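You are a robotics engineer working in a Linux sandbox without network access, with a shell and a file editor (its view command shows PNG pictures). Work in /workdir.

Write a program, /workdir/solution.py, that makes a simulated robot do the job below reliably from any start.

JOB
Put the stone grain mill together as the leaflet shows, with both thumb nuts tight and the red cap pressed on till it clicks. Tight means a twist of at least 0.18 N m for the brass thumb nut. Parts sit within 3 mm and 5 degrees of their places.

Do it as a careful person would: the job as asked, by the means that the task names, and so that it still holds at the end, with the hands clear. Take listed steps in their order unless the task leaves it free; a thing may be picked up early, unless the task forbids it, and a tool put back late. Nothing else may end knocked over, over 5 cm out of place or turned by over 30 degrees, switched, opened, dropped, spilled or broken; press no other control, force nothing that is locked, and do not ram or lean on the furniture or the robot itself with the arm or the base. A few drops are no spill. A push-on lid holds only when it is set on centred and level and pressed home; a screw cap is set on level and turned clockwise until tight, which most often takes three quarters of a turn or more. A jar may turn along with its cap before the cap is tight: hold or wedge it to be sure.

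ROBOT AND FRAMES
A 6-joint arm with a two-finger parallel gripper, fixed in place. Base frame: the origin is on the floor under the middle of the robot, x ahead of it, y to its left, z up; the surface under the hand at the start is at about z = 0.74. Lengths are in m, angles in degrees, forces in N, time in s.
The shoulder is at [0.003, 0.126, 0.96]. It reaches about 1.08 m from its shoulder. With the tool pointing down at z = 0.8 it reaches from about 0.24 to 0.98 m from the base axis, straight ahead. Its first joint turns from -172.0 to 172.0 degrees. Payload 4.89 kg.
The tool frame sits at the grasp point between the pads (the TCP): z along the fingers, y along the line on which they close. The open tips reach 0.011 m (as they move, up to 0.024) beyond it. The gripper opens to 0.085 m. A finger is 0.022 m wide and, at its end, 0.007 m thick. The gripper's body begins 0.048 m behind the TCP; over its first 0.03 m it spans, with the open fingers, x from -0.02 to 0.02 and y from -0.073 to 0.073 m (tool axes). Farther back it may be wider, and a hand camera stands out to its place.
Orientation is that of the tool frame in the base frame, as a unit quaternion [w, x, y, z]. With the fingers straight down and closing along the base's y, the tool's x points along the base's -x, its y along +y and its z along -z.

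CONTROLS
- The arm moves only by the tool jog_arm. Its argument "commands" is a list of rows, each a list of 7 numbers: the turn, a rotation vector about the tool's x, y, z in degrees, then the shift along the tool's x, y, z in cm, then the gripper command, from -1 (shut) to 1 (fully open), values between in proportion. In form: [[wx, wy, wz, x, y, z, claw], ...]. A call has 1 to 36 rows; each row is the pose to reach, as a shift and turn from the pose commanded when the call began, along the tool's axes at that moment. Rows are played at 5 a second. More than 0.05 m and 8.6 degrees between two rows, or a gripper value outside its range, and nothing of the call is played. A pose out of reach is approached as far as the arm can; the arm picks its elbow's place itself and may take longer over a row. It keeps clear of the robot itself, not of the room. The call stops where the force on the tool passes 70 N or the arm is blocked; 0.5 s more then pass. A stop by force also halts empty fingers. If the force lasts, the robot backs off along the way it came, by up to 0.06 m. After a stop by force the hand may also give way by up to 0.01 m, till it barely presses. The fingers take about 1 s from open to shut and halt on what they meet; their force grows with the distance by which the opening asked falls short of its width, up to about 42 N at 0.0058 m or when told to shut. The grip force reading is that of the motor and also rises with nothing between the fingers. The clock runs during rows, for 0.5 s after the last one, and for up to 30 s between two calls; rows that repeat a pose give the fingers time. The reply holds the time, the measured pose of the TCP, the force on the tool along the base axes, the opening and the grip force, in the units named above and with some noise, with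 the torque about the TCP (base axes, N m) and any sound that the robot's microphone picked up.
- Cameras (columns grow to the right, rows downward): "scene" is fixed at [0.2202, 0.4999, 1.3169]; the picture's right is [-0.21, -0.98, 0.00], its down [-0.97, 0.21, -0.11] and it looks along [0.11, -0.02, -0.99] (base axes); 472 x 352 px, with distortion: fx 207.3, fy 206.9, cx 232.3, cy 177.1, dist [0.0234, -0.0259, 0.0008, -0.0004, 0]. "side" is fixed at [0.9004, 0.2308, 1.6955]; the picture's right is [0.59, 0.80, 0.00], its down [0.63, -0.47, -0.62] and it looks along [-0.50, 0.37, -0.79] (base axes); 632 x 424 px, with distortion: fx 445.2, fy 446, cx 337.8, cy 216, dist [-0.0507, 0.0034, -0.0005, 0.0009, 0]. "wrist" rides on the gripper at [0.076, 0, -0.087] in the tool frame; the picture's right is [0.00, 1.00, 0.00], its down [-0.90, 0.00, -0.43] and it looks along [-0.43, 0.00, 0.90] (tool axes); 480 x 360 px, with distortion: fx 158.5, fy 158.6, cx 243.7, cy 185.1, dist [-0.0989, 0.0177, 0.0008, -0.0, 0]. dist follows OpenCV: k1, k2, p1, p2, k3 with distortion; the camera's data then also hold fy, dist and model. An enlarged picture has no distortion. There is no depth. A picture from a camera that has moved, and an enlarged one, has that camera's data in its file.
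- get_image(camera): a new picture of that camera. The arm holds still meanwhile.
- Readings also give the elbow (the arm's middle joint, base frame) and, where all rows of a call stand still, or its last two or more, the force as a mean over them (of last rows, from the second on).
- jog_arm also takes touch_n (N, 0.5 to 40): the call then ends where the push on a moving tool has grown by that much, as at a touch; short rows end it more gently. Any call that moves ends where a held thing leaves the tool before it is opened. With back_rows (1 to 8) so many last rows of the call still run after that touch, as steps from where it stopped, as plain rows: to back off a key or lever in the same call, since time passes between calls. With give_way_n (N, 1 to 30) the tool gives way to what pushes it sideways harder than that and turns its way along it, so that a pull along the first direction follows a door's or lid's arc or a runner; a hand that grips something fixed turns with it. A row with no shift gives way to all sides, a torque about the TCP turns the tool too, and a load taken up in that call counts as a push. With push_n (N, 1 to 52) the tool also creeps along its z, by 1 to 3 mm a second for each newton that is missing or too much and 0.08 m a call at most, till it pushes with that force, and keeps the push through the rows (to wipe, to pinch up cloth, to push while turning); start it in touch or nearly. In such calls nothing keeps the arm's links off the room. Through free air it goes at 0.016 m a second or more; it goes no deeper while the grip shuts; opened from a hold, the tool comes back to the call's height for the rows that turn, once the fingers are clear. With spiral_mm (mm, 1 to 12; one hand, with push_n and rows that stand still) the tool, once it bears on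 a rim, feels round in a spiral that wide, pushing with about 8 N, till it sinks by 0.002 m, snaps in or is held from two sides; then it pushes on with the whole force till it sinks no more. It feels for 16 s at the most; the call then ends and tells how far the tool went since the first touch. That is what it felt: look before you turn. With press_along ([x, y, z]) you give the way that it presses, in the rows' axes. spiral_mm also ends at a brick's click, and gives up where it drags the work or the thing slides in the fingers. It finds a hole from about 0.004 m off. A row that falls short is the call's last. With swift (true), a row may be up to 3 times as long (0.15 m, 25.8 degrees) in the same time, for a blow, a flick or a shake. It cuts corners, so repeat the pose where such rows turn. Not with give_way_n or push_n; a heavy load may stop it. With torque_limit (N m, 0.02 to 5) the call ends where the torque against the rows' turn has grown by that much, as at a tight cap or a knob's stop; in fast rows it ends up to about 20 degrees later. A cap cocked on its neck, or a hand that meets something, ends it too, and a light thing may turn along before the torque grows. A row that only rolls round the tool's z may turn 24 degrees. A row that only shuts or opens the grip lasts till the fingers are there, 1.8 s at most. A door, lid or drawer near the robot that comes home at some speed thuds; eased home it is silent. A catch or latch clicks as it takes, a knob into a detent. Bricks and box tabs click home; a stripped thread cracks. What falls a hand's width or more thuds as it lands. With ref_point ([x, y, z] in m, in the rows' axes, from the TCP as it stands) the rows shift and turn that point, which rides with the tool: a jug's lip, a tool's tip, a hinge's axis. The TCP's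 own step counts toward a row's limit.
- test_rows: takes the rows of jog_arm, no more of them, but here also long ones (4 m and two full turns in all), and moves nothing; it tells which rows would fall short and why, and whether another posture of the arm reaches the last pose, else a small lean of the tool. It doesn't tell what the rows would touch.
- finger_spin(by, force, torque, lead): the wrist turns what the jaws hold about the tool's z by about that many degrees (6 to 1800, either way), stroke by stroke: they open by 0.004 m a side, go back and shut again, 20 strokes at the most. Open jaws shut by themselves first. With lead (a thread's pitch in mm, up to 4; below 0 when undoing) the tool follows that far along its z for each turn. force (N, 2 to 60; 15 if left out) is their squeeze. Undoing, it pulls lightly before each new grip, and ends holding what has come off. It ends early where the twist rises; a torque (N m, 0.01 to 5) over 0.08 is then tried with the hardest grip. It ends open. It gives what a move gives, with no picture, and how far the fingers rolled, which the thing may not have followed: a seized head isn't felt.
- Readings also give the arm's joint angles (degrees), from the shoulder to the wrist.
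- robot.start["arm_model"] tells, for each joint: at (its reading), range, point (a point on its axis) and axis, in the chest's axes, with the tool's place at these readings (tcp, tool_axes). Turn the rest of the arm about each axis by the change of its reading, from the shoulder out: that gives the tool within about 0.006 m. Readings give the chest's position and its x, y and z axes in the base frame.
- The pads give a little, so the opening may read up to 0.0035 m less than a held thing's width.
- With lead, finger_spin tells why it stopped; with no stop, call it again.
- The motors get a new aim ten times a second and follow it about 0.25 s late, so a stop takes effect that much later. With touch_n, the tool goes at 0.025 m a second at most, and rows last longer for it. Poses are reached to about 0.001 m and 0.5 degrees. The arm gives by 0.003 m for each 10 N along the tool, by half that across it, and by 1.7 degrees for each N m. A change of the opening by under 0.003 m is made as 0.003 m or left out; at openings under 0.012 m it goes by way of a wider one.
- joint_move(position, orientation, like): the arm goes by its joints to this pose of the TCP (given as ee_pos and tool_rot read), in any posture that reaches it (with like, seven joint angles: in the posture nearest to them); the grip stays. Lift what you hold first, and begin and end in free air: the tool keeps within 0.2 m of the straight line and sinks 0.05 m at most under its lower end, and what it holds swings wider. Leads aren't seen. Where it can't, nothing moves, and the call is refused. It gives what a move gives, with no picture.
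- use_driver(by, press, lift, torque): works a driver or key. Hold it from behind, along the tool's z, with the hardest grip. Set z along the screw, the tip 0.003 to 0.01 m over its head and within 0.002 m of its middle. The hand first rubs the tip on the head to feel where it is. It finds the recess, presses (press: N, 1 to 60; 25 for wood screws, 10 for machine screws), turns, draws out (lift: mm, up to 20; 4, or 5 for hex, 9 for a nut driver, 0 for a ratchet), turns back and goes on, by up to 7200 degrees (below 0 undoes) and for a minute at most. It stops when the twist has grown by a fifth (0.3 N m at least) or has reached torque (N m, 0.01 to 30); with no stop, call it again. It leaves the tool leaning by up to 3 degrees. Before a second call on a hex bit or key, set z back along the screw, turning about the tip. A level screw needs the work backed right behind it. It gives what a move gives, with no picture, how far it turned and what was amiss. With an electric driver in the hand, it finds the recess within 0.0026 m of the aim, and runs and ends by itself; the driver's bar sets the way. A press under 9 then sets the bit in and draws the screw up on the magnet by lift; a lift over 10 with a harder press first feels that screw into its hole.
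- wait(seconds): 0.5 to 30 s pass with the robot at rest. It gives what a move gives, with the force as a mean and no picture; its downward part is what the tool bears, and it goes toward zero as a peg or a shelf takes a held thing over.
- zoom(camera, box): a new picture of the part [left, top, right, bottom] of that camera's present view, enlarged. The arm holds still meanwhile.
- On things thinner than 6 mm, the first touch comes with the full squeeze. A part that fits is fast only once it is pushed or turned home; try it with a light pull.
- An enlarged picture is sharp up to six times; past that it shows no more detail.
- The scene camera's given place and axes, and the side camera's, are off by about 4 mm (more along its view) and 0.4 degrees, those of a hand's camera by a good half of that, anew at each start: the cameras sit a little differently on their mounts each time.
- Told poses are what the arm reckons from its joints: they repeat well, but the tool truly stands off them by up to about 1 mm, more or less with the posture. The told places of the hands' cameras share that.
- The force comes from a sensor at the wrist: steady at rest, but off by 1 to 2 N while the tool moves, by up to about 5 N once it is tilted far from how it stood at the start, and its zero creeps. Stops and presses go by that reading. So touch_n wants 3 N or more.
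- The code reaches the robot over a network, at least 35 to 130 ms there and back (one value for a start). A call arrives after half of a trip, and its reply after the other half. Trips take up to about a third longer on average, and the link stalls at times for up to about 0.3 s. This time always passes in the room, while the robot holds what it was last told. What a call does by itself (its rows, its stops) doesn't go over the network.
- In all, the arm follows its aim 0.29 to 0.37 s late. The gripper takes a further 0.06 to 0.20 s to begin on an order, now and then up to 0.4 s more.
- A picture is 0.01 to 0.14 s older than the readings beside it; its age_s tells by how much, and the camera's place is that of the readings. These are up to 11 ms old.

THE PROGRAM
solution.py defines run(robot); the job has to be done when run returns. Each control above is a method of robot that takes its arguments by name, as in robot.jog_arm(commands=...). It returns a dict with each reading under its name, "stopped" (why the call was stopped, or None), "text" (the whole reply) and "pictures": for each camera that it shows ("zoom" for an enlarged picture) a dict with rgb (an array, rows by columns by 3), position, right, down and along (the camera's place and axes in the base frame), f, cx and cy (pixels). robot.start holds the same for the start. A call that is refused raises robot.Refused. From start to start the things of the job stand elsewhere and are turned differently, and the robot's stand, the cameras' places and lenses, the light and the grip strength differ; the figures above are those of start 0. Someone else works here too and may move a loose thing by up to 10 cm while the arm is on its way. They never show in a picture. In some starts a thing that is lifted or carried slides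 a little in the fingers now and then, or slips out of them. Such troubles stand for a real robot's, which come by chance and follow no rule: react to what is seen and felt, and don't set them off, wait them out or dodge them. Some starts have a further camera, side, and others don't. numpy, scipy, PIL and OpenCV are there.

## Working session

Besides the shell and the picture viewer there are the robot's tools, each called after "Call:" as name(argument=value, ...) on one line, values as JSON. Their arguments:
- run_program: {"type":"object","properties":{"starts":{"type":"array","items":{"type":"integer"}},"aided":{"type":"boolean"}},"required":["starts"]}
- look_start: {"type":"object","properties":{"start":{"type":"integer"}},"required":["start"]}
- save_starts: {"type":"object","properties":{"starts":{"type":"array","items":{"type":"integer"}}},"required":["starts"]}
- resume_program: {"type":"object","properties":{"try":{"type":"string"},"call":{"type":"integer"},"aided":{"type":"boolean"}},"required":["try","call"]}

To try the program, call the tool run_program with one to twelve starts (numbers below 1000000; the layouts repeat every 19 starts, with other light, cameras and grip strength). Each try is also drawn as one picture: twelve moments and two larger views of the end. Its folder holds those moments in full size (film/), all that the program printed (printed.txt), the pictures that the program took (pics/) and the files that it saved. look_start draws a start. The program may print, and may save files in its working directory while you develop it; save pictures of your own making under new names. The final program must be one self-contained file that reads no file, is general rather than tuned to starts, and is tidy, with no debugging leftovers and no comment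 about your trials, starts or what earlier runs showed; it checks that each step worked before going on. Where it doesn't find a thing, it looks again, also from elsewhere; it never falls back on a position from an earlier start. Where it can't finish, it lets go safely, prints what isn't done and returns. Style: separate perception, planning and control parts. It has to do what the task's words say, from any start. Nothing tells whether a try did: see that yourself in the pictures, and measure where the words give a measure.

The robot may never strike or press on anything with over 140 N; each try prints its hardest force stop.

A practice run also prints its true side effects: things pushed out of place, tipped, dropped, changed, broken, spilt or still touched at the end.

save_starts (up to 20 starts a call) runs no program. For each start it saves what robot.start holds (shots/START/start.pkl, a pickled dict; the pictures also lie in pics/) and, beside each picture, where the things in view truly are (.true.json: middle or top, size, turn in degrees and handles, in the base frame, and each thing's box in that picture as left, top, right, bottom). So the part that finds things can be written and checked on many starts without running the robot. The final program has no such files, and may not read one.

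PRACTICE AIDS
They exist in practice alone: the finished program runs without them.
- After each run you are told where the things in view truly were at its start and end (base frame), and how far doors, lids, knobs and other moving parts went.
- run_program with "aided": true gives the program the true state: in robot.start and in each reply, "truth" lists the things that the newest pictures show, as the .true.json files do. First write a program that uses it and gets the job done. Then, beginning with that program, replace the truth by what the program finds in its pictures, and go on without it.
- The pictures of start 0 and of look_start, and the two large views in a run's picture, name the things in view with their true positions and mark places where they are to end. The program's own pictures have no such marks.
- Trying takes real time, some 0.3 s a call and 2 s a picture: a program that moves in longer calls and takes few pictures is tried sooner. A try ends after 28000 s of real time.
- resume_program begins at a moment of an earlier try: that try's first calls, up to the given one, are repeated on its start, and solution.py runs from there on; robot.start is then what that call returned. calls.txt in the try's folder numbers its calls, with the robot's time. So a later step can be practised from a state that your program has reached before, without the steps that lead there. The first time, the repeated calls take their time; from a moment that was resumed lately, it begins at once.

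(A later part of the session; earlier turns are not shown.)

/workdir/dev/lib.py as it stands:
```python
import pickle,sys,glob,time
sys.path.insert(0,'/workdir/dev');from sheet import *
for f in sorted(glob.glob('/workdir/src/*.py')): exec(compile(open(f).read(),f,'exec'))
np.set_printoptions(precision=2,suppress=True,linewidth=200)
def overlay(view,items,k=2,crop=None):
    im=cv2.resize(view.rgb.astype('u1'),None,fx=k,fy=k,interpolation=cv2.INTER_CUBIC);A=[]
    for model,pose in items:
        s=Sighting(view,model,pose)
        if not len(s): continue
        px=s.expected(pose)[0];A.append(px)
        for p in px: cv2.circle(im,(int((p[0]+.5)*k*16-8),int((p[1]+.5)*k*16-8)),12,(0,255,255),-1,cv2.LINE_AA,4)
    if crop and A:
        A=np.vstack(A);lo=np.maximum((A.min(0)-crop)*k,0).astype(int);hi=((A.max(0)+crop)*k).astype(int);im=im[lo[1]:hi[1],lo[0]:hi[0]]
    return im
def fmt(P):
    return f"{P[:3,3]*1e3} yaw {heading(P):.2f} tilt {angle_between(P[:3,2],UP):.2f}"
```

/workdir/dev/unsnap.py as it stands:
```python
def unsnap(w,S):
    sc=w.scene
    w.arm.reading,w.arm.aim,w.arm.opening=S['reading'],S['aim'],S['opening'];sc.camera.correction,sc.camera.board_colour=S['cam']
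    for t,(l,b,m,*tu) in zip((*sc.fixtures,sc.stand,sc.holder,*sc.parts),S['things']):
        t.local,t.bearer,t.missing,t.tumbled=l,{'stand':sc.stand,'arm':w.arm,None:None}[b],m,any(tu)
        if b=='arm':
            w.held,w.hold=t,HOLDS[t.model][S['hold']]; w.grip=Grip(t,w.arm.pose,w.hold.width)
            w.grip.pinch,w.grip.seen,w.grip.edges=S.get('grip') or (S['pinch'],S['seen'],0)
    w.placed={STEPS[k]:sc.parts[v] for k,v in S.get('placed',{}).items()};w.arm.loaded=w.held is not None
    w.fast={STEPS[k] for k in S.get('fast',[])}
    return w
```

```bash
cd /workdir; sed -n 1,150p runs/034_start131/log.txt | cut -c1-220
```

```text
survey [] #0 t=0
  cam [ 1.95  1.05 -1.79 -0.17  0.04  0.28] stand [261.68 635.08 751.79] yaw -179.0 tilt 0.2 missing []
do ['flour catcher'] #32 t=73
shift_stand [] #32 t=73
pick ['sleeve'] #32 t=73
    see sleeve #37 e0.64 p0.58 s1.29 d[-1.   -0.14  0.59 -0.01  0.28  5.95]
    review stand e0.76 p0.77 s0.65
    see sleeve #46 e0.59 p0.47 s1.29 d[ 0.63  0.23 -0.51  0.19  0.35  0.01]
    in hand  d [-0.33  0.19 -0.   -0.24  0.28 -0.03] true-believed [-0.95  0.06 -0.7 ] tilt 0/0.3
  held sleeve hold 0 w 18.0 lean -0 F [ 0.01 -0.28 -0.43]
set_down [] #47 t=130
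    see sleeve #51 e0.58 p0.42 s1.29 d[ 1.78 -0.23 -1.24 -0.63 -1.78 -0.03]
    see sleeve #51 e0.64 p0.42 s1.29 d[ 0.09 -0.04 -0.05 -0.1  -0.07 -0.01]
    in hand  d [-0.08 -0.01  0.05  0.14 -0.06  0.02] true-believed [-0.55 -0.76 -0.64] tilt 0/0.1
  trim err [-0.57 -0.51  0.07] [ 0.24  0.07 -0.26]
    #56 jog_ar [5] touch at[-164.51  211.     -0.45] F=[-1.09 -0.99  5.03] T=[ 0.   -0.05  0.  ] w=18.0 
  LOWER sleeve gap -0.4 in stand [-164.51  211.     -0.45] yaw -0.8 tilt 0.1 F [-1.09 -0.99  5.03]
    #58 jog_ar [] None at F=[-0.22 -0.42 -0.05] T=[ 0.01 -0.05 -0.01] w=26.7 ['heard: thud, thud, thud']
    see stand #66 e0.77 p0.70 s0.54 d[ 0.54 -0.09  0.44 -0.03  0.03  0.05]
pick ['flour catcher'] #66 t=171
    see flour catcher #70 e0.70 p0.62 s0.85 d[-0.84  0.57  0.58  0.2  -0.06  0.1 ]
    review stand e0.74 p0.66 s0.07
    see flour catcher #77 e0.66 p0.56 s0.77 d[-0.24  0.25  0.29 -0.11  0.46 -0.12]
    in hand  d [-0.33  0.29 -0.13 -0.13 -0.03  0.13] true-believed [ 1.93  0.51 -1.14] tilt 0/0.2
  held flour catcher hold 0 w 67.9 lean -8 F [-0.36 -0.52 -1.41]
place ['flour catcher'] #78 t=195
    review stand e0.30 p0.68 s0.05
    see flour catcher #83 e0.61 p0.33 s0.77 d[ 0.16  0.08  0.22 -0.36  0.13 -0.01]
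    see flour catcher #83 e0.60 p0.34 s0.77 d[ 0.17  0.28 -0.   -0.39 -0.02  0.01]
    in hand  d [ 0.2  -0.27  0.15 -0.12 -0.62 -0.12] true-believed [ 0.19 -0.37 -1.33] tilt 0/0.6
  trim err [ 0.58 -0.05 -0.53] [-0.27  0.08 -0.06]
    #91 jog_ar [3] touch at[   0.29 -102.72    8.92] F=[-0.8 -0.7 -1. ] T=[ 0.11 -0.11  0.01] w=67.9 
!!! SETBACK the flour catcher doesn't go in #91
do ['flour catcher'] #93 t=236
    see stand #99 e0.68 p0.79 s0.48 d[ 0.18  1.   -0.37 -0.04 -0.01 -0.18]
place ['flour catcher'] #99 t=245
    review stand e0.22 p0.66 s0.05
    see flour catcher #102 e0.61 p0.34 s0.77 d[ 0.24  0.53 -0.61 -0.19 -0.86 -0.54]
    see flour catcher #102 e0.57 p0.39 s0.77 d[ 0.21  0.11 -0.21 -0.92 -0.14 -0.43]
    in hand  d [-0.03  0.1   0.06 -0.09 -0.14  0.15] true-believed [ 0.33 -1.18 -0.85] tilt 1/0.1
  trim err [-0.17  0.35 -0.04] [-0.07 -0.05  0.15]
inspect ['flour catcher'] #109 t=270
    see stand #114 e0.75 p0.54 s0.49 d[ 0.14 -0.48  0.54 -0.02  0.02 -0.09]
    see flour catcher #114 e0.55 p0.29 s0.50 d[ 0.45 -1.51 -0.06  0.04  0.   -0.06]
  INSPECT flour catcher [  0.46 -38.54  -0.06   0.04   0.     0.12]
  TRUE flour catcher [ -0.3 -72.   26. ] foot 8 yaw 0.0 tilt 0 | stand [0.26, 0.634, 0.851] -179.0
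push_drawer ['flour catcher'] #114 t=274
inspect ['flour catcher'] #120 t=291
    see stand #125 e0.67 p0.65 s0.24 d[ 0.19  0.3   0.41 -0.1   0.05  0.03]
    see flour catcher #125 e0.57 p0.41 s0.23 d[-0.06  0.46  0.   -0.04  0.   -0.17]
  INSPECT flour catcher [-0.03  0.61 -0.   -0.04  0.   -0.17]
  TRUE flour catcher [  0.4 -34.   26. ] foot 8 yaw 0.0 tilt 0 | stand [0.26, 0.634, 0.851] -179.0
do ['bronze bush'] #125 t=295
    see stand #132 e0.76 p0.82 s0.81 d[-0.1   0.04  0.48  0.01  0.01  0.13]
pick ['bronze bush'] #132 t=307
    see bronze bush #137 e0.68 p0.48 s0.86 d[-0.83 -0.58  0.41  0.24 -0.2   4.28]
    review stand e0.72 p0.77 s0.09
    see bronze bush #146 e0.68 p0.32 s0.85 d[ 0.16  0.21  0.01 -0.02  0.02 -0.01]
    in hand  d [-0.15  0.21 -0.02  0.02  0.02  0.01] true-believed [ 0.38 -1.18 -0.82] tilt 0/0.3
  held bronze bush hold 0 w 28.1 lean 1 F [-0.02 -0.05 -0.85]
place ['bronze bush'] #147 t=338
    review stand e0.73 p0.77 s0.77
    see bronze bush #151 e0.67 p0.23 s0.85 d[-0.13  0.01  0.09  0.01  0.17  0.  ]
    see bronze bush #151 e0.67 p0.23 s0.85 d[-0.09  0.01  0.01  0.03  0.23  0.  ]
    in hand  d [ 0.06  0.01 -0.01 -0.02  0.23 -0.  ] true-believed [ 0.36 -0.72 -0.91] tilt 1/0.3
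  trim err [-0.25  0.49  0.13] [ 0.18 -0.01 -0.17]
    #156 jog_ar [5] touch at[ 0.24 -0.09 59.23] F=[ 0.  -0.1  0.2] T=[-0.05  0.01  0.  ] w=28.1 
    see bronze bush #157 e0.65 p0.21 s0.85 d[-0.09  0.01  0.18 -0.01 -0.12  0.01]
    see bronze bush #157 e0.64 p0.21 s0.85 d[ 0.02  0.01  0.02  0.02 -0.14 -0.  ]
    in hand  d [-0.    0.01 -0.01 -0.02 -0.13 -0.  ] true-believed [-0.38 -0.9  -1.48] tilt 1/0.3
    #159 jog_ar [5] touch at[ 0.45 -0.09 60.04] F=[ 0.5 -0.1  1. ] T=[0.01 0.01 0.  ] w=28.1 
    #161 jog_ar [5] touch at[ 1.64 -1.21 60.94] F=[-0.1 -0.1  0.8] T=[ 0.02 -0.02 -0.01] w=28.1 
    #163 jog_ar [5] touch at[-0.43  0.62 47.04] F=[0.  0.  0.9] T=[ 0.04 -0.02  0.01] w=28.1 
  LOWER bronze bush gap -1.0 in stand [-0.48  0.56 47.04] yaw 110.2 tilt 0.2 F [0.  0.  0.9]
inspect ['bronze bush'] #165 t=367
    see stand #170 e0.67 p0.83 s0.75 d[-0.02 -0.29  0.39 -0.07 -0.02 -0.55]
    see bronze bush #170 e0.68 p0.46 s0.80 d[ 0.52  0.45 -0.34  0.34 -0.08  0.79]
  INSPECT bronze bush [-0.68  0.32 -0.34 -0.04  0.34  0.96]
  TRUE bronze bush [-1.  0. 61.] foot 48 yaw 198.0 tilt 0 | stand [0.26, 0.634, 0.851] -179.0
do ['bed stone'] #170 t=370
    see stand #177 e0.57 p0.82 s0.69 d[ 1.32 -0.61 -0.82 -0.03 -0.03  2.09]
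pick ['bed stone'] #177 t=382
    see bed stone #182 e0.70 p0.58 s0.77 d[-0.28 -0.17  1.07 -0.2  -0.27  0.74]
    see bed stone #191 e0.71 p0.51 s0.75 d[ 0.13 -0.34  0.34  0.26  0.28  0.24]
    in hand  d [ 0.11  0.06 -0.06 -0.12 -0.41 -0.1 ] true-believed [ 0.01 -0.77 -1.13] tilt 0/0.8
  held bed stone hold 3 w 71.9 lean -0 F [-0.15 -0.2  -2.01]
place ['bed stone'] #192 t=413
    review stand e0.68 p0.69 s0.56
    see bed stone #196 e0.71 p0.58 s0.75 d[ 0.17 -0.28  0.4   0.16 -0.07  0.33]
    see bed stone #196 e0.71 p0.58 s0.75 d[ 0.02 -0.08  0.04  0.35 -0.09  0.32]
    in hand  d [ 0.   -0.02 -0.05  0.03  0.12 -0.08] true-believed [ 0.79 -0.76 -1.37] tilt 1/0.3
  trim err [-0.51  0.26  0.05] [-0.09  0.2  -0.04]
    #201 jog_ar [5] touch at[ 0.39 -0.47 62.55] F=[ 0.2 -0.2 -1.1] T=[0.01 0.02 0.01] w=71.9 
  LOWER bed stone gap 0.5 in stand [ 0.39 -0.47 62.55] yaw 0.0 tilt 0.2 F [ 0.2 -0.2 -1.1]
inspect ['bed stone'] #203 t=437
    see stand #208 e0.70 p0.76 s0.71 d[ 1.24 -0.74  0.47 -0.02  0.13  0.2 ]
    see bed stone #208 e0.74 p0.70 s0.77 d[-0.9  -0.1  -0.92  0.06  0.27 -0.41]
  INSPECT bed stone [-0.95 -0.09 -0.92  0.06  0.27 -0.38]
  TRUE flat-sided bed stone [ 0.  0. 72.] foot 62 yaw 179.0 tilt 0 | stand [0.258, 0.636, 0.851] -177.0
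do ['spindle'] #208 t=441
    see stand #214 e0.67 p0.66 s0.95 d[-0.44  0.    0.26 -0.01  0.03 -0.12]
    see bronze bush #214 e0.86 p0.46 s0.77 d[ 0.31  0.31 -0.24 -0.02  0.02  0.  ]
pick ['spindle'] #214 t=449
    see spindle #218 e0.61 p0.97 s0.84 d[ 0.81  0.63 -0.33  0.01 -0.28  2.94]
    see spindle #226 e0.68 p0.86 s0.33 d[-0.03  0.24  0.12  0.05 -0.06  0.56]
    in hand  d [ 0.01  0.18 -0.01 -0.05 -0.05 -0.41] true-believed [ 1.43  0.71 -1.45] tilt 0/0.2
  held spindle hold 0 w 9.6 lean -0 F [-0.09  0.06 -1.38]
place ['spindle'] #227 t=473
    review stand e0.64 p0.74 s0.90
    see spindle #231 e0.71 p0.86 s0.41 d[ 0.75 -0.06 -1.39 -0.06  0.35  0.44]
    see spindle #231 e0.71 p0.83 s0.41 d[ 0.06 -0.05 -0.14 -0.08  0.13  0.03]
    in hand  d [-0.18  0.03  0.13  0.08  0.13 -0.18] true-believed [ 1.06  0.9  -2.48] tilt 0/0.2
  trim err [ 0.13 -0.24 -0.02] [ 0.14  0.19 -0.21]
  LOWER spindle gap -1.1 in stand [ 0.02  0.19 52.88] yaw -89.8 tilt 0.1 F [-0.18  0.03  2.57]
inspect ['spindle'] #238 t=492
    see stand #243 e0.69 p0.74 s0.90 d[ 0.49  0.32  0.03 -0.05  0.08  0.21]
    see spindle #243 e0.62 p0.89 s0.76 d[-0.39 -0.5   0.18 -0.21 -0.11 -0.8 ]
  INSPECT spindle [-0.81  0.22  0.18 -0.11  0.21 -0.59]
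  TRUE steel spindle [  0.1   1.  138. ] foot 54 yaw 179.0 tilt 0 | stand [0.258, 0.636, 0.851] -177.0
do ['white ring'] #243 t=496
    see stand #249 e0.65 p0.62 s0.83 d[ 0.   -0.17  0.8  -0.03  0.07 -0.11]
    see spindle #249 e0.67 p0.91 s0.79 d[-0.51 -0.51 -0.46 -0.14 -0.01 -0.76]
pick ['white ring'] #249 t=510
    see white ring #254 e0.68 p0.62 s0.94 d[-0.98 -0.26  1.23 -0.04 -0.02 -1.36]
    see white ring #261 e0.54 p0.24 s0.76 d[-1.63  0.12 -7.58 -0.84  9.28  0.71]
    in hand  d [ 0.12  0.14 -0.01  0.18 -0.   -0.01] true-believed [ 0.49  0.01 -0.31] tilt 0/0.2
  held white ring hold 0 w 24.9 lean 48 F [-0.28 -0.09  0.98]
place ['white ring'] #262 t=550
    review stand e0.60 p0.55 s0.28
    see white ring #267 e0.59 p0.46 s0.90 d[-0.46  0.06 -5.31 -0.74 -2.47 -0.01]
    see white ring #267 e0.55 p0.49 s0.75 d[-0.11  0.14  0.   -0.02 -0.34  0.01]
    in hand  d [-0.77  0.14  0.02  0.26  0.2  -0.  ] true-believed [-0.34 -0.85 -0.19] tilt 1/0.1
  trim err [-0.01 -0.31  0.23] [-0.08  0.08  0.15]
  LOWER white ring gap -2.8 in stand [-0.43  0.32 80.73] yaw 89.3 tilt 0.1 F [-0.34 -1.22 -1.86]
inspect ['white ring'] #273 t=587
    see stand #278 e0.68 p0.73 s0.54 d[-0.18 -0.12  0.34 -0.09  0.09  0.01]
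    see white ring #278 e0.84 p0.45 s0.79 d[0.85 0.96 0.11 0.49 1.52 0.6 ]
  INSPECT white ring [-0.99  0.74  0.12 -1.51  0.5  -0.12]
  TRUE white spacer ring [ 0.1  1.  78. ] foot 74 yaw 314.0 tilt 0 | stand [0.258, 0.636, 0.851] -177.0
do ['runner stone'] #278 t=593
    see stand #284 e0.67 p0.67 s0.94 d[ 0.19  0.22  0.03 -0.03  0.08 -0.  ]
    see spindle #284 e0.67 p0.84 s0.74 d[-0.05 -0.06 -0.38  0.01 -0.01  0.05]
pick ['runner stone'] #284 t=600
    see runner stone #289 e0.71 p0.56 s0.92 d[-0.87  0.03  0.62  0.05  0.03  0.26]
    review stand e0.64 p0.67 s0.35
    see runner stone #295 e0.72 p0.49 s0.47 d[-0.11 -0.3  -0.87  0.2   0.01  0.17]
    in hand  d [ 0.36  0.11  0.05  0.09 -0.03 -0.09] true-believed [ 0.37  0.44 -0.92] tilt 0/0.2
  held runner stone hold 2 w 29.9 lean 32 F [-0.57 -0.24 -1.82]
place ['runner stone'] #296 t=628
    review stand e0.57 p0.42 s0.39
```

```bash
cd /workdir; ls runs/034_start131/ runs/034_start131/pics | head -60; sed -n 45,66p runs/034_start131/calls.txt | cut -c1-200; cat dev/dbg.py | head -70
```

```text
runs/034_start131/:
calls.txt
dbg.pkl
film
film.png
log.txt
pics
printed.txt
solution.py

runs/034_start131/pics:
000_scene.json
000_scene.png
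000_side.json
000_side.png
000_wrist.json
000_wrist.png
004_zoom.json
004_zoom.png
006_zoom.json
006_zoom.png
009_zoom.json
009_zoom.png
013_zoom.json
013_zoom.png
016_zoom.json
016_zoom.png
018_zoom.json
018_zoom.png
021_zoom.json
021_zoom.png
023_zoom.json
023_zoom.png
026_zoom.json
026_zoom.png
028_zoom.json
028_zoom.png
031_zoom.json
031_zoom.png
033_zoom.json
033_zoom.png
036_zoom.json
036_zoom.png
039_zoom.json
039_zoom.png
041_zoom.json
041_zoom.png
046_zoom.json
046_zoom.png
048_zoom.json
048_zoom.png
055_zoom.json
055_zoom.png
059_zoom.json
059_zoom.png
064_zoom.json
064_zoom.png
065_zoom.json
065_zoom.png
081_zoom.json
45 126.9 s jog_arm
46 126.9 s zoom
47 130.2 s jog_arm
48 133.8 s jog_arm
49 137.5 s jog_arm
50 137.6 s zoom
51 137.7 s zoom
52 139.2 s jog_arm
53 140.5 s jog_arm
54 141.9 s jog_arm
55 143.2 s jog_arm
56 145.7 s jog_arm
57 147.9 s jog_arm
58 149.8 s jog_arm
59 152.7 s jog_arm
60 160.5 s jog_arm
61 164.9 s jog_arm
62 169.8 s jog_arm
63 169.9 s zoom
64 171.4 s jog_arm
65 171.5 s zoom
66 171.5 s zoom
exec(open('/workdir/dev/lib.py').read())
MODELS={m.name:m for m in list(globals().values()) if isinstance(m,Model)}
def loadrun(r):
    D=pickle.load(open((glob.glob(f'/workdir/runs/{r}/dbg.pkl') or glob.glob(f'/workdir/runs/{r}*/dbg.pkl'))[0],'rb'));cam=Camera();cam.correction,cam.board_colour=D['cam'];V={}
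    for n,(told,lens,jpg,T,w) in D['views'].items():
        V[n]=View(dict(position=told[:3,3],right=told[:3,0],down=told[:3,1],along=told[:3,2],f=lens[0,0],fy=lens[1,1],cx=lens[0,2],cy=lens[1,2],rgb=cv2.imdecode(jpg,1)),cam,[(hand_body(w),T)]);V[n].tool=T
    return D,V
exec(open('/workdir/dev/unsnap.py').read())
def restore(D,n):
    class R: start=D['start']
    return unsnap(Assembler(R),D['states'][n])
def lean_of(tool): return np.degrees(np.arcsin(np.clip(tool[2,0],-1,1)))
if __name__=='__main__' and len(sys.argv)>2 and 'dbg' in sys.argv[0]:
    D,V=loadrun(sys.argv[1]);ns=[n for a in sys.argv[2:] for n in (range(int(a.split('-')[0]),int(a.split('-')[-1])+1)) if n in V]
    ims=[overlay(V[n],list({name:(MODELS[name],P) for _,name,P,P0,vs in D['ov'] if n in vs}.values())) for n in ns]
    c=3 if len(ns)<=9 else 4
    sheet(ims,'/workdir/m1.png',cols=min(c,len(ns)),size=(1800//c,1350//c),labels=ns)
```

```bash
cd /workdir; cat src/g_planner.py
```

```text
# ======================================================================================
# Planning: the leaflet's steps, and how to hold each part and get it to its place
# ======================================================================================

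class Step(namedtuple("Step", "model x y z entry guide drop", defaults=(STAND, 0))):
    """One step of the leaflet, in mm in the stand's frame: the part and its place, the height at which it first
    meets the mill, the part that guides it there, and how far above its place it has to be let go."""

    @property
    def place(self):
        return shift(self.x * MM, self.y * MM, self.z * MM)

    @property
    def focus(self):
        """The middle of what has to be seen to line the part up."""
        heights = {DRAWER: 40, BUSH: PLATE, BED: PLATE, SPINDLE: 73, CASING: PLATE, HOPPER: 119, BRIDGE: POST_TOP}
        return np.array([self.x, -70 if self.model is DRAWER else 0, heights.get(self.model, self.entry - 10)]) * MM

    @property
    def radius(self):
        return {DRAWER: 60, BUSH: 40, BED: 60, CASING: 70, HOPPER: 65, BRIDGE: 85}.get(self.model, 25) * MM

    @property
    def way_out(self):
        return np.array([0.0, -1.0, 0.0]) if self.model is DRAWER else UP

    def way_left(self, local):
        """How far a part, at a pose in the stand's frame, still has to go along its way in."""
        return (local - self.place)[:3, 3] @ self.way_out

    def takes(self, local):
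        """Whether a part is in its place, or so far along its way in that it can be pushed or screwed home."""
        miss = min((step_between(self.place, pose) for pose in self.model.turned(local, 2)),
                   key=lambda step: norm(step[3:]))
        most = {DRAWER: 80, NUT: 12, CAP: 7}.get(self.model, 0) * MM
        left = np.clip(miss[:3] @ self.way_out, 0, most)
        # A part that isn't home yet may hang a little; one on the spindle is turned as the spindle is.
        play = 1 + 2 * (left > 5 * MM)
        turned = norm(miss[3:5] if self.guide is SPINDLE else miss[3:])
        return norm(miss[:3] - left * self.way_out) < 3 * MM * play and turned < 5 * DEGREE * play


SPINDLE_TOP = 222
STEPS = (
    Step(DRAWER, 0, -25, 8, PLATE),
    Step(BUSH, 0, 0, 48, PLATE),
    Step(BED, 0, 0, 62, 74),
    Step(SPINDLE, 0, 0, 54, 82, BUSH),
    Step(RING, 0, 0, 74, SPINDLE_TOP, SPINDLE, 9.5),
    Step(RUNNER, 0, 0, 83, SPINDLE_TOP, SPINDLE),
    Step(CASING, 0, 0, 62, SPINDLE_TOP),
    Step(HOPPER, 0, 0, 114, SPINDLE_TOP, CASING),
    *[Step(SLEEVE, x, 0, 122, POST_TOP) for x in POSTS],
    Step(BRIDGE, 0, 0, 172, SPINDLE_TOP),
    *[Step(NUT, x, 0, 184, POST_TOP, STAND, 7.5) for x in POSTS],
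    Step(CRANK, 0, 0, 184, SPINDLE_TOP, SPINDLE),
    Step(CAP, 0, 0, 213.5, SPINDLE_TOP, SPINDLE, 2),
)
# How far from home the flour catcher is let go, and how far out its front is level with the stand's.
DRAWER_LET_GO, DRAWER_MOUTH = 37 * MM, 88.2 * MM
DRAWER_CORNER = np.array([34, 43.2, 0]) * MM


def drawer_entry(home):
    """Poses that bring the flour catcher's front into its narrow opening: one lower corner goes in first,
    is laid on the floor and then against the wall, and the rest is swung in after it."""
    stages = ((-2.5, -6, 2.5, 4.5, 4), (-2.5, 3, 2.5, 4.5, 4), (-2.5, 3, -0.8, 4.5, 4), (-2.5, 4.2, -0.8, 0, 4),
              (1.8, 4.2, -0.5, 0, 4), (1.8, 4.2, -0.5, 0, 0), (0, 10, 0.8, 0, 0), (0, 7, 0.8, 0, 0))
    return [home @ shift(x * MM, y * MM - DRAWER_MOUTH, z * MM) @
            about(DRAWER_CORNER, turn("z", yaw) @ turn("x", pitch)) for x, y, z, pitch, yaw in stages]


class Hold:
    """Where the pads take a part, in mm in its frame: from above and closing along y, but turned by yaw and roll.

    Their corners may reach `depth` below the centre and, for a part that lies on its side, `aside` beside it.
    """

    def __init__(self, x, y, z, width, depth, yaw=0, roll=0, aside=None, cost=0.0):
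        self.at = shift(x * MM, y * MM, z * MM) @ turn("z", yaw) @ turn("x", roll)
        self.width, self.depth, self.aside = width * MM, depth * MM, aside and aside * MM
        self.cost = cost + 0.3 * bool(aside)
        self.wide = min(self.width + 13 * MM, OPEN)
        self.loose = min(self.width + 9 * MM, OPEN)

    @property
    def leans(self):
        if self.aside:
            return 35, -35, 45, -45, 55, -55, 70, -70, 85, -85
        return 0, 8, -8, 16, -16, 25, -25, 32, -38, 40, 48

    def grips(self, lean):
        """The two tool poses, in the part's frame, that take it with a lean about the line of closing."""
        sin, cos = abs(np.sin(lean * DEGREE)), np.cos(lean * DEGREE)
        across = np.linspace(-1, 1, 45) * PAD_HALF_WIDTH
        inset = (self.depth - sin * (PAD_HALF_WIDTH - across)) / cos
        if self.aside:
            inset = np.minimum(inset, (self.aside - cos * (PAD_HALF_WIDTH + across)) / sin)
        best = np.argmax(np.minimum(inset, PAD_HALF_WIDTH - np.abs(across)) - 0.01 * np.abs(across))
        anchor = shift(np.sign(lean) * across[best], 0, inset[best] - tip_reach(self.width))
        return [self.at @ turn("z", yaw) @ turn("y", 180 + lean) @ anchor for yaw in (0, 180)]

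    def centred(self, pose, tool):
        """The pose that a part takes as the fingers close on it."""
        return shift(*-carry(inv(tool) @ pose, self.at[:3, 3])[1] * tool[:3, 1]) @ pose


def small_holds(z, width, depth, aside, depth_reversed):
    """Holds across a small round part: for when it stands, lies on its side, or stands on its head."""
    return [Hold(0, 0, z + 0.5, width, depth), Hold(0, 0, z, width, depth, aside=aside),
            Hold(0, 0, z, width, depth_reversed, roll=180, aside=aside)]


HOLDS = {
    STAND: [Hold(x, 0, 108, 17.8, 12, yaw) for x in POSTS for yaw in (0, 90)],
    DRAWER: [Hold(0, -31, 24, 67.4, 14, yaw=90), Hold(0, 41.5, 29, 3.4, 7, cost=0.6),
             *[Hold(x, 0, 29, 3.4, 7, yaw=90, cost=0.6) for x in (32, -32)]],
    BUSH: small_holds(20, 28, 5, 12, 4.5),
    BED: [Hold(0, 0, 12, 59.6, 6.5), *[Hold(0, 0, 12, 71.6, 6.5, yaw, cost=0.1) for yaw in (90, 55, 125)]],
    SPINDLE: [Hold(0, 0, 145, 9.8, 14),
              *[Hold(0, 0, z, 9.8, 14, aside=4, cost=abs(z - 110) / 100) for z in (110, 145, 75, 45)]],
    RING: [Hold(0, 0, 6.2, 24.8, 4.8), Hold(0, 0, 5.5, 24.8, 4, aside=11)],
    RUNNER: [Hold(0, 0, 26, 28.8, 6.5, yaw) for yaw in (0, 45, 90, 135)],
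    CASING: [Hold(0, 44.75, 50, 10, 8), Hold(0, 44.75, 50, 10, 8, aside=30)],
    HOPPER: [Hold(0, 49, 47, 3, 6), Hold(0, 49, 47, 3, 6, aside=30)],
    SLEEVE: [Hold(0, 0, 41, 17.8, 9), Hold(0, 0, 38, 17.8, 10, aside=7.4)],
    BRIDGE: [Hold(0, 0, 7, 28, 5), Hold(45, 0, 7, 28, 5, cost=0.6)],
    NUT: small_holds(9.5, 27.6, 5, 12, 4),
    CRANK: [Hold(24, 0, 24, 15.8, 5), Hold(89, 0, 50, 25.2, 14, yaw=90, aside=11),
            *[Hold(x, 0, 24, 6, depth, roll=roll, cost=cost)
              for x, depth, cost in ((55, 8, 0.1), (35, 8, 0.05), (55, 2, 0.7)) for roll in (90, -90)]],
    CAP: small_holds(7.5, 23.8, 5, 10, 5),
}


@lru_cache(maxsize=None)
def grips_for(model):
    """(cost, hold, tool pose in the part's frame) for all the ways to take a part, the handiest first."""
    options = []
    for hold in HOLDS[model]:
        sides = (0,) if model.period < 360 and not hold.at[:2, 3].any() else (0, 0.3 * (model is DRAWER))
        options += [(hold.cost + side + max(lean / 100, -lean / 50), hold, grip)
                    for lean in hold.leans for side, grip in zip(sides, hold.grips(lean))
                    if model.body.distance(carry(grip, hand_probes(hold.loose)[0])).min() >= 0]
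    return sorted(options, key=lambda option: option[0])


# The poses in which a part may be let go, the moves from there that lead back out into free air,
# the things that the part has to keep off on that way, and the holds that mustn't be used.
Seat = namedtuple("Seat", "poses way avoid barred", defaults=((),))
# A tool pose, its cost, and the loose parts that stand in its way.
Reach = namedtuple("Reach", "cost tool blockers")
# How a part gets to a seat: its pose as the hold sees it, and the tool poses in which it is taken and let go.
Transfer = namedtuple("Transfer", "cost hold pose take give blockers")
OUT_OF_REACH = Reach(np.inf, None, [])


def upwards(height):
    return [shift(z=z) for z in spaced(0, height, 25 * MM)]


class Planner:
    """Chooses grips and places that the arm can reach and that keep clear of the scene."""

    # How high the hand waits over a part that it is to take, and a part over the mouth of its seat.
    HOVER, STANDOFF = 50 * MM, 18 * MM

    def __init__(self, kinematics, scene, arm):
        self.kinematics, self.scene, self.arm = kinematics, scene, arm
        # The poses through which the stand has yet to be slid.
        self.stand_way = []

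    def seat(self, step):
        """The seat for a step; if its guide isn't the stand, right on the axis of the guide's top."""
        place, guide = self.scene.stand.pose @ step.place, self.scene.fitted(step.guide)
        if guide.model is not STAND:
            top = carry(guide.pose, guide.model.height * UP)
            place = shift(*top[:2], place[2, 3]) @ turn("z", heading(place))
        if guide.model is SPINDLE:
            place = place @ turn("z", (heading(guide.pose) - heading(place) + 45) % 90 - 45)
        avoid = self.scene.standing(self.scene.board, *self.scene.mill)
        if step.model is DRAWER:
            inside = place @ shift(0, -DRAWER_LET_GO, 0.8 * MM)
            way = [inside, *drawer_entry(place)[::2][::-1], inside @ shift(0, -58 * MM, self.HOVER)]
            return Seat([inside], [pose @ inv(inside) for pose in way], avoid)
        rise = (step.entry - step.z - step.drop) * MM + self.STANDOFF
        return Seat(step.model.turned(place @ shift(z=step.drop * MM)), upwards(rise), avoid)

    def _best(self, tools, way, checks):
        """The best of some tool poses. Each check names points on the tool, their margins and things to keep off."""
        tools = np.array([tool for tool in tools if abs(tool[2, 1]) < 0.25 and tool[2, 2] < -0.5])
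        if not len(tools):
            return OUT_OF_REACH
        poses = np.array([move @ tools for move in way]).swapaxes(0, 1)
        joints = self.kinematics.solve(poses.reshape(-1, 4, 4)).reshape(len(tools), len(way), 6)
        costs = self.kinematics.strain(joints.reshape(-1, 6)).reshape(len(tools), -1).max(axis=1)
        costs += 0.1 * angle_between(tools[:, :3, 0], self.arm.pose[:3, 0]).clip(0, 45) / 45
        costs += 2 * np.abs(tools[:, 2, 1])
        best = OUT_OF_REACH
        for index in np.argsort(costs + 1e-4 * np.abs(joints[:, 0, 5])):
            cost, blockers = costs[index], []
            if not cost < best.cost - 0.01:
                break
            links = self.kinematics.chain(joints[index])[1], LINK_RADIUS, self.scene.standing()
            for points, margins, things in [*checks, links]:
                if cost < best.cost - 0.01:
                    points = points if points.ndim == 3 else carry(poses[index], points)
                    gaps = gaps_to(things, points, margins).min(axis=0)
                    blockers += [thing for thing, gap in zip(things, gaps) if gap < 0 and thing not in blockers]
                    cost += 0.3 * np.sum((1 - gaps / AMPLE).clip(0, 1.2) ** 2) + 2 * np.sum(gaps < 0)
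                if any(thing.bearer or thing not in self.scene.parts for thing in blockers):
                    cost = np.inf
            if cost < best.cost - 0.01:
                best = Reach(cost, tools[index], blockers)
        return best

    def taking(self, thing, hold, grip):
        others = self.scene.standing(thing)
        return self._best([pose @ grip for pose in thing.model.turned(thing.pose)], upwards(self.HOVER),
                          [(*hand_probes(hold.width), others), (*hand_probes(hold.wide), others)])

    def giving(self, thing, hold, grip, seat):
        others = self.scene.standing(thing)
        part = carry(inv(grip), thing.model.body.skin(6 * MM)), 2 * MM, [t for t in seat.avoid if t is not thing]
        return self._best([pose @ grip for pose in seat.poses], seat.way,
                          [(*hand_probes(hold.width), others), (*hand_probes(hold.loose), others), part])

    def delivery(self, held, hold, seat):
        """The tool pose that brings a held part, as it now sits, into a seat; None if there is none."""
        reach = self.giving(held, hold, inv(held.local), seat)
        return None if reach.blockers else reach.tool

    def transfer(self, thing, seat):
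        """The best way to take a thing so that it can be put in the seat; None if there is none."""
        best, least = None, np.inf
        for penalty, hold, grip in grips_for(thing.model):
            if penalty < least and hold not in seat.barred:
                take = self.taking(thing, hold, grip)
                give = self.giving(thing, hold, grip, seat) if penalty + take.cost < least else OUT_OF_REACH
                if penalty + take.cost + give.cost < least:
                    least = penalty + take.cost + give.cost
                    best = Transfer(least, hold, take.tool @ inv(grip), take.tool, give.tool,
                                    take.blockers + give.blockers)
        return best

    def pushing(self, step):
        """The tool pose in which the shut fingertips rest against the knob of the flour catcher when it is home."""
        knob = self.scene.stand.pose @ step.place @ shift(0, -62 * MM, 18.5 * MM)
        tools = [knob @ grip for grip in Hold(0, -11, 0, 0, 5, yaw=90).grips(0)]
        start = shift(*-(step.way_left(self.scene.drawer.local) + 6 * MM) * knob[:3, 1])
        others = self.scene.standing(self.scene.drawer)
        return self._best(tools, [SAME, start, shift(z=self.HOVER) @ start], [(*hand_probes(0), others)]).tool

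    def over(self, pose, hold, part=None, room=25 * MM):
        """The upright tool pose in which the fingers take a hold on a round part; None if out of reach."""
        tools = [shift(*pose[:3, 3]) @ turn("z", yaw) @ hold.grips(0)[0] for yaw in range(0, 360, 10)]
        return self._best(tools, upwards(room), [(*hand_probes(hold.wide), self.scene.standing(part))]).tool

    def stand_suits(self, pose):
        """Whether, with the stand in that pose, the flour catcher can be slid in and both nuts can be turned."""
        stand, here = self.scene.stand, self.scene.stand.pose
        stand.put(pose)
        seat = self.seat(STEPS[0])
        drawer = (self.giving(self.scene.drawer, hold, grip, seat).tool for _, hold, grip in grips_for(DRAWER)[:6])
        nuts = (self.over(pose @ step.place, HOLDS[NUT][0], room=50 * MM) for step in STEPS if step.model is NUT)
        suits = any(tool is not None for tool in drawer) and all(tool is not None for tool in nuts)
        stand.put(here)
        return suits

    def _stand_fits(self, way):
        """Whether the stand, on a way, stays on the board and keeps off what can't be moved."""
        scene, board = self.scene, inv(self.scene.board.pose)
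        bounds = np.maximum(np.abs(board @ scene.stand.pose)[:2, 3] + MM, BOARD.body.high[:2] - 70 * MM)
        fixed = scene.standing(scene.board, scene.stand, *scene.parts)
        return ((np.abs(board @ way[-1])[:2, 3] < bounds).all()
                and gaps_to(fixed, carry(np.array(way), STAND.body.skin(15 * MM)), 3 * MM).min() >= 0)

    def _stand_seat(self, way):
        """The seat for sliding the stand along a way, if possible by the post that has farther to go, as the stand
        may turn between the fingers; None if it can't be slid there."""
        stand = self.scene.stand
        holds = sorted(HOLDS[STAND], key=lambda hold: norm(((way[-1] - stand.pose) @ hold.at)[:3, 3]))
        moves, avoid = [pose @ inv(way[-1]) for pose in way[::-1]], self.scene.standing(self.scene.board, stand)
        seats = [Seat(way[-1:], moves, avoid, barred) for barred in (holds[:2], holds[2:])]
        return next((seat for seat in seats if self.transfer(stand, seat)), None)

    def stand_stage(self):
        """The seat for the next stage of the stand's way to the nearest pose that suits it well; or None."""
        here, counts = self.scene.stand.pose, (-10, -7, -5, -3, -2, -1, 0, 1, 2, 3, 5, 7, 10)
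        for x, y, yaw in sorted(grid(counts, counts, counts), key=norm):
            goal = here @ shift(14 * MM * x, 14 * MM * y) @ turn("z", 7 * yaw)
            way = straight(here, goal, 15 * MM, 7.5)
            if len(way) > 1 and self._stand_fits(way) and all(map(self.stand_suits, way[-2:])):
                seat = self._stand_seat(way[:3])
                if seat:
                    self.stand_way = way
                    return seat
        return None

    def _in_the_way(self, thing):
        """What a waiting part has to keep off: the other things, and the ways of the stand and the flour catcher."""
        things = self.scene.standing(self.scene.board, thing) + [Thing(STAND, pose) for pose in self.stand_way]
        if self.scene.drawer.bearer is not self.scene.stand and thing.model is not DRAWER:
            things.append(Thing(CORRIDOR, [self.scene.stand.pose, *self.stand_way][-1]))
        return things

    def free_spots(self, thing):
        """Other places on the board where a part may wait: roomy, not far from it and easy to reach."""
        radius, avoid = thing.model.body.radius, self._in_the_way(thing)
        inside = BOARD.body.high[:2] - 0.6 * radius - 10 * MM
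        spots = carry(self.scene.board.pose, grid(*[spaced(-half, half, 0.02) for half in inside], [0]))
        room = np.min([body.distance(spots + 10 * MM * UP, 0.2, pose)
                       for body, pose in solids_of(other for other in avoid if other is not self.scene.table)], axis=0)
        away = norm(spots - thing.middle, axis=1)
        merit = np.minimum(room - radius, 0.05) - 0.03 * away - 0.05 * (away < 0.1)
        merit -= 0.15 * np.abs(norm((spots - self.kinematics.root)[:, :2], axis=1) - 0.58)
        for _ in range(8):
            spot = spots[np.argmax(merit)]
            merit[norm(spots - spot, axis=1) < 0.05] = -np.inf
            yield spot

    def parkings(self, thing):
        """Seats in which a part may wait: upright ones first, then those in which it lies on its side."""
        model, holder, avoid = thing.model, self.scene.holder, self._in_the_way(thing)
        yaws = [turn("z", yaw) for yaw in range(0, 360, 15)]
        top_heavy = model in (SPINDLE, CRANK)
        if top_heavy and not holder.missing:
            hole = holder.pose @ shift(56.2 * MM * (model is CRANK), 0, 4 * MM)
            # The crank tips over in its hole unless its arm lies along the holder.
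            poses = [hole @ yaw for yaw in yaws if model is SPINDLE or abs(yaw[0, 0]) > 0.8]
            yield Seat(poses, upwards(16 * MM + self.STANDOFF),
                       [other for other in avoid if other is not holder])
        upright = [] if top_heavy else [SAME]
        on_side = [pose for rest in model.rests if abs(rest[2, 2]) < 0.1 for pose in model.turned(rest, 90)]
        for rests in (upright, on_side):
            rests = [shift(*-carry(rest, model.body.middle) * [1, 1, 0]) @ rest for rest in rests]
            for spot in self.free_spots(thing) if rests else ():
                yield Seat([shift(*spot) @ yaw @ rest for yaw in yaws for rest in rests], upwards(25 * MM), avoid)

    def detour(self, thing, goal=None, depth=2):
        """A part and a waiting place for it: the first move that gets a thing out of the way or, if a goal is given,
        to where it can be taken on to that goal. None if there is none."""
        parkings, blockers = list(self.parkings(thing)), []
        for parking in parkings:
            there = self.transfer(thing, parking)
            blockers += there.blockers if there else []
            if not there or there.blockers:
                continue
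            if not goal:
                return thing, parking
            lies = parking.poses[0][2, 2] < 0.5
            goals = [goal, parkings[0]] if lies else [goal]
            singles = [parking._replace(poses=[pose]) for pose in parking.poses]
            for seat in singles if lies or thing.model.period else [parking]:
                there = self.transfer(thing, seat)
                if there and not there.blockers and self._leads_on(thing, seat.poses[0], goals):
                    return thing, seat
        return self.detour(blockers[0], None, depth - 1) if blockers and depth else None

    def _leads_on(self, thing, pose, goals):
        here, thing.local = thing.local, pose
        onward = [self.transfer(thing, goal) for goal in goals]
        thing.local = here
        return any(transfer and (transfer.cost < 3 or transfer.blockers) for transfer in onward)

    def way_clear(self, held):
        """The two shifts that get a held part off what it is in or over: out of the stand's opening, and up."""
        scene, skin, stand = self.scene, held.skin, self.scene.stand.pose
        x, y, z = components(inv(stand), skin) / MM
        inside = y[(np.abs(x) < 36) & (y < 19) & (z < 46)].max(initial=-np.inf) + 74
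        if held.model is DRAWER and inside > 0:
            return -inside * MM * stand[:3, 1], self.HOVER * UP
        points = np.vstack([thing.skin for thing in scene.mill])
        below = ((points > skin.min(axis=0)) & (points < skin.max(axis=0)))[:, :2].all(axis=1)
        top = points[below, 2].max(initial=scene.ground)
        return 0 * UP, max(top + self.STANDOFF - skin[:, 2].min(), self.HOVER) * UP


# ======================================================================================
# Planning: routes through free air, and places to look from
# ======================================================================================

class Router:
    """Finds ways and viewpoints for the hand with what it holds."""

    FLIGHT = 90 * MM

    def __init__(self, kinematics, scene, arm):
        self.kinematics, self.scene, self.arm = kinematics, scene, arm

    @property
    def load(self):
        return [part for part in self.scene.parts if part.bearer is self.arm]

    def probes(self):
        """Points on the hand and its load, in the tool frame, and the margin that each has to keep."""
        points, margins = hand_probes(round(self.arm.width / MM) * MM)
        for part in self.load:
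            skin = carry(part.local, part.model.body.skin(8 * MM))
            points, margins = np.vstack([points, skin]), np.r_[margins, np.full(len(skin), MM)]
        return points, margins

    def headroom(self, tool):
        """How high above the board the hand and its load are in a pose."""
        return carry(tool, self.probes()[0])[:, 2].min() - self.scene.ground

    def _gaps(self, poses):
        things, (points, margins) = self.scene.standing(), self.probes()
        links = self.kinematics.chain(self.kinematics.solve(poses))[1]
        return np.minimum(gaps_to(things, carry(poses, points), margins), gaps_to(things, links, LINK_RADIUS))

    def reachable(self, poses):
        return np.isfinite(self.kinematics.strain(self.kinematics.solve(poses)))

    def within_reach(self, offset):
        """As much of a shift from the tool's pose as the arm can make."""
        shares = np.linspace(1, 0, 11)
        reached = self.reachable([shift(*share * offset) @ self.arm.pose for share in shares])
        return offset * (shares[np.argmax(reached)] if reached.any() else 0.3)

    def _is_clear(self, rows, needed):
        """Whether rows keep their distance from everything and, from the first that is well in reach on, stay so."""
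        reached = self.reachable(rows)
        return reached[np.argmax(reached):].all() and (self._gaps(np.array(rows)) > needed).all()

    def _way_up(self, pose, level, needed):
        """Rows from a pose up to a level: straight up if that is clear and in reach, else slanted; or None."""
        rise, inwards = level - self.headroom(pose), unit((self.kinematics.root - pose[:3, 3]) * [1, 1, 0])
        if rise <= 0:
            return [pose]
        for aside in [0 * UP, *[carry(turn("z", yaw), 0.06 * inwards) for yaw in range(0, 360, 45)]]:
            tops = np.array([shift(*rise * UP + aside + pull * inwards) @ pose
                             for pull in sorted(spaced(-0.3, 0.3, 0.015), key=abs)])
            for top in tops[self.reachable(tops)][:1]:
                rows = [pose, *self.kinematics.sweep(pose, top)]
                if self._is_clear(rows, needed):
                    return rows
        return None

    def route(self, goal):
        """Rows that lead the tool clear of everything to above the goal, and rows that lead down to it; or None."""
        start = self.arm.pose
        ends = np.array([start, goal])
        if np.isnan(self.kinematics.solve(ends)).any():
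            return None
        near = norm((start - goal)[:2, 3]) < 0.12 and angle_between(start[:3, 0], goal[:3, 0]) < 30
        levels = [-1, max(map(self.headroom, ends))] * bool(near) + list(self.FLIGHT + 0.04 * np.arange(8))
        for clearance in (AMPLE, 4 * MM):
            needed = np.minimum(self._gaps(ends).min(axis=0), clearance) - 2 * MM
            for level in levels:
                up = self._way_up(start, level, needed)
                down = up and self._way_up(goal, level, needed)
                across = down and self.kinematics.sweep(up[-1], down[-1])
                if across and self._is_clear([up[-1], *across], needed):
                    return up[1:] + up[1:][-1:] + across, down[-2::-1]
        return None

    def over_spot(self, held, spots):
        """A tool pose in which a part hangs over one of some spots, however it sits in the fingers; or None."""
        tools = (shift(*spot + (held.model.body.radius + 30 * MM) * UP) @ turn("z", yaw) @ shift(*-held.middle) @
                 self.arm.pose for spot in spots for yaw in (0, 45, -45, 90, -90, 180))
        return next((tool for tool in tools if self._is_clear([tool], 5 * MM)), None)

    def viewpoint(self, target, height, way, down):
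        """A tool pose from whose camera the target lies along about that way, with `down` down in the picture."""
        outwards = unit((target - self.kinematics.root) * [1, 1, 0])
        for pull in (0, 0.15, 0.3, 0.5, 0.75, 1.1):
            z = unit(way + pull * outwards)
            y = unit(np.cross(down, z))
            for roll in (0, 20, -20, 45, -45, 90, -90):
                pose = np.eye(4)
                pose[:3, :3] = np.c_[np.cross(y, z), y, z]
                pose = pose @ turn("z", roll) @ turn("y", 9)
                pose[:3, 3] = target + z * height / z[2] - pose[:3, :3] @ CAMERA_IN_HAND
                if self._is_clear([pose], 5 * MM):
                    return pose
        return None

    def outlooks(self, tool, thing, focus, radius):
        """Up to two poses near a tool pose, turned like it and apart from each other, that show a thing's focus."""
        offsets = np.array([[reach * np.cos(angle), reach * np.sin(angle), rise] for rise in (0.005, 0.04, 0.09, 0.17)
                            for reach, count in ((0, 1), (0.025, 8), (0.055, 8), (0.095, 8), (0.15, 8))
                            for angle in np.linspace(0, 2 * np.pi, count, endpoint=False)])
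        poses = np.array([shift(*offset) @ tool for offset in offsets])
        usable = self.reachable(poses)
        if usable.any():
            usable[usable] = self._gaps(poses[usable]).min(axis=1) > 3 * MM
        points = carry(thing.pose, np.vstack([edge[0] for edge in thing.model.edges]))
        points = points[norm(points - focus, axis=1) < radius][::2]
        merit = np.full(len(poses), -np.inf)
        for index in np.flatnonzero(usable):
            eye, along = (poses[index] @ LENS)[:3, [3, 2]].T
            bodies = [(hand_body(self.arm.width), poses[index]), *self.scene.hiding(self.scene.holder),
                      *[(part.model.body, poses[index] @ part.local) for part in self.load]]
            hidden = np.any([body.hides(carry(inv(at), points), carry(inv(at), eye)) for body, at in bodies], axis=0)
            aside = angle_between(focus - eye, along)
            merit[index] = 1 - hidden.mean() - 1.5 * norm(offsets[index]) - max(aside - 36, 0) / 20
        best = np.argmax(merit)
        sight = unit(focus - carry(poses[best], CAMERA_IN_HAND))
        second = merit + 6 * np.minimum(norm(np.cross(offsets - offsets[best], sight), axis=1), 0.045)
        return [poses[index] for index in dict.fromkeys((np.argmax(second), best)) if usable[index]]
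```

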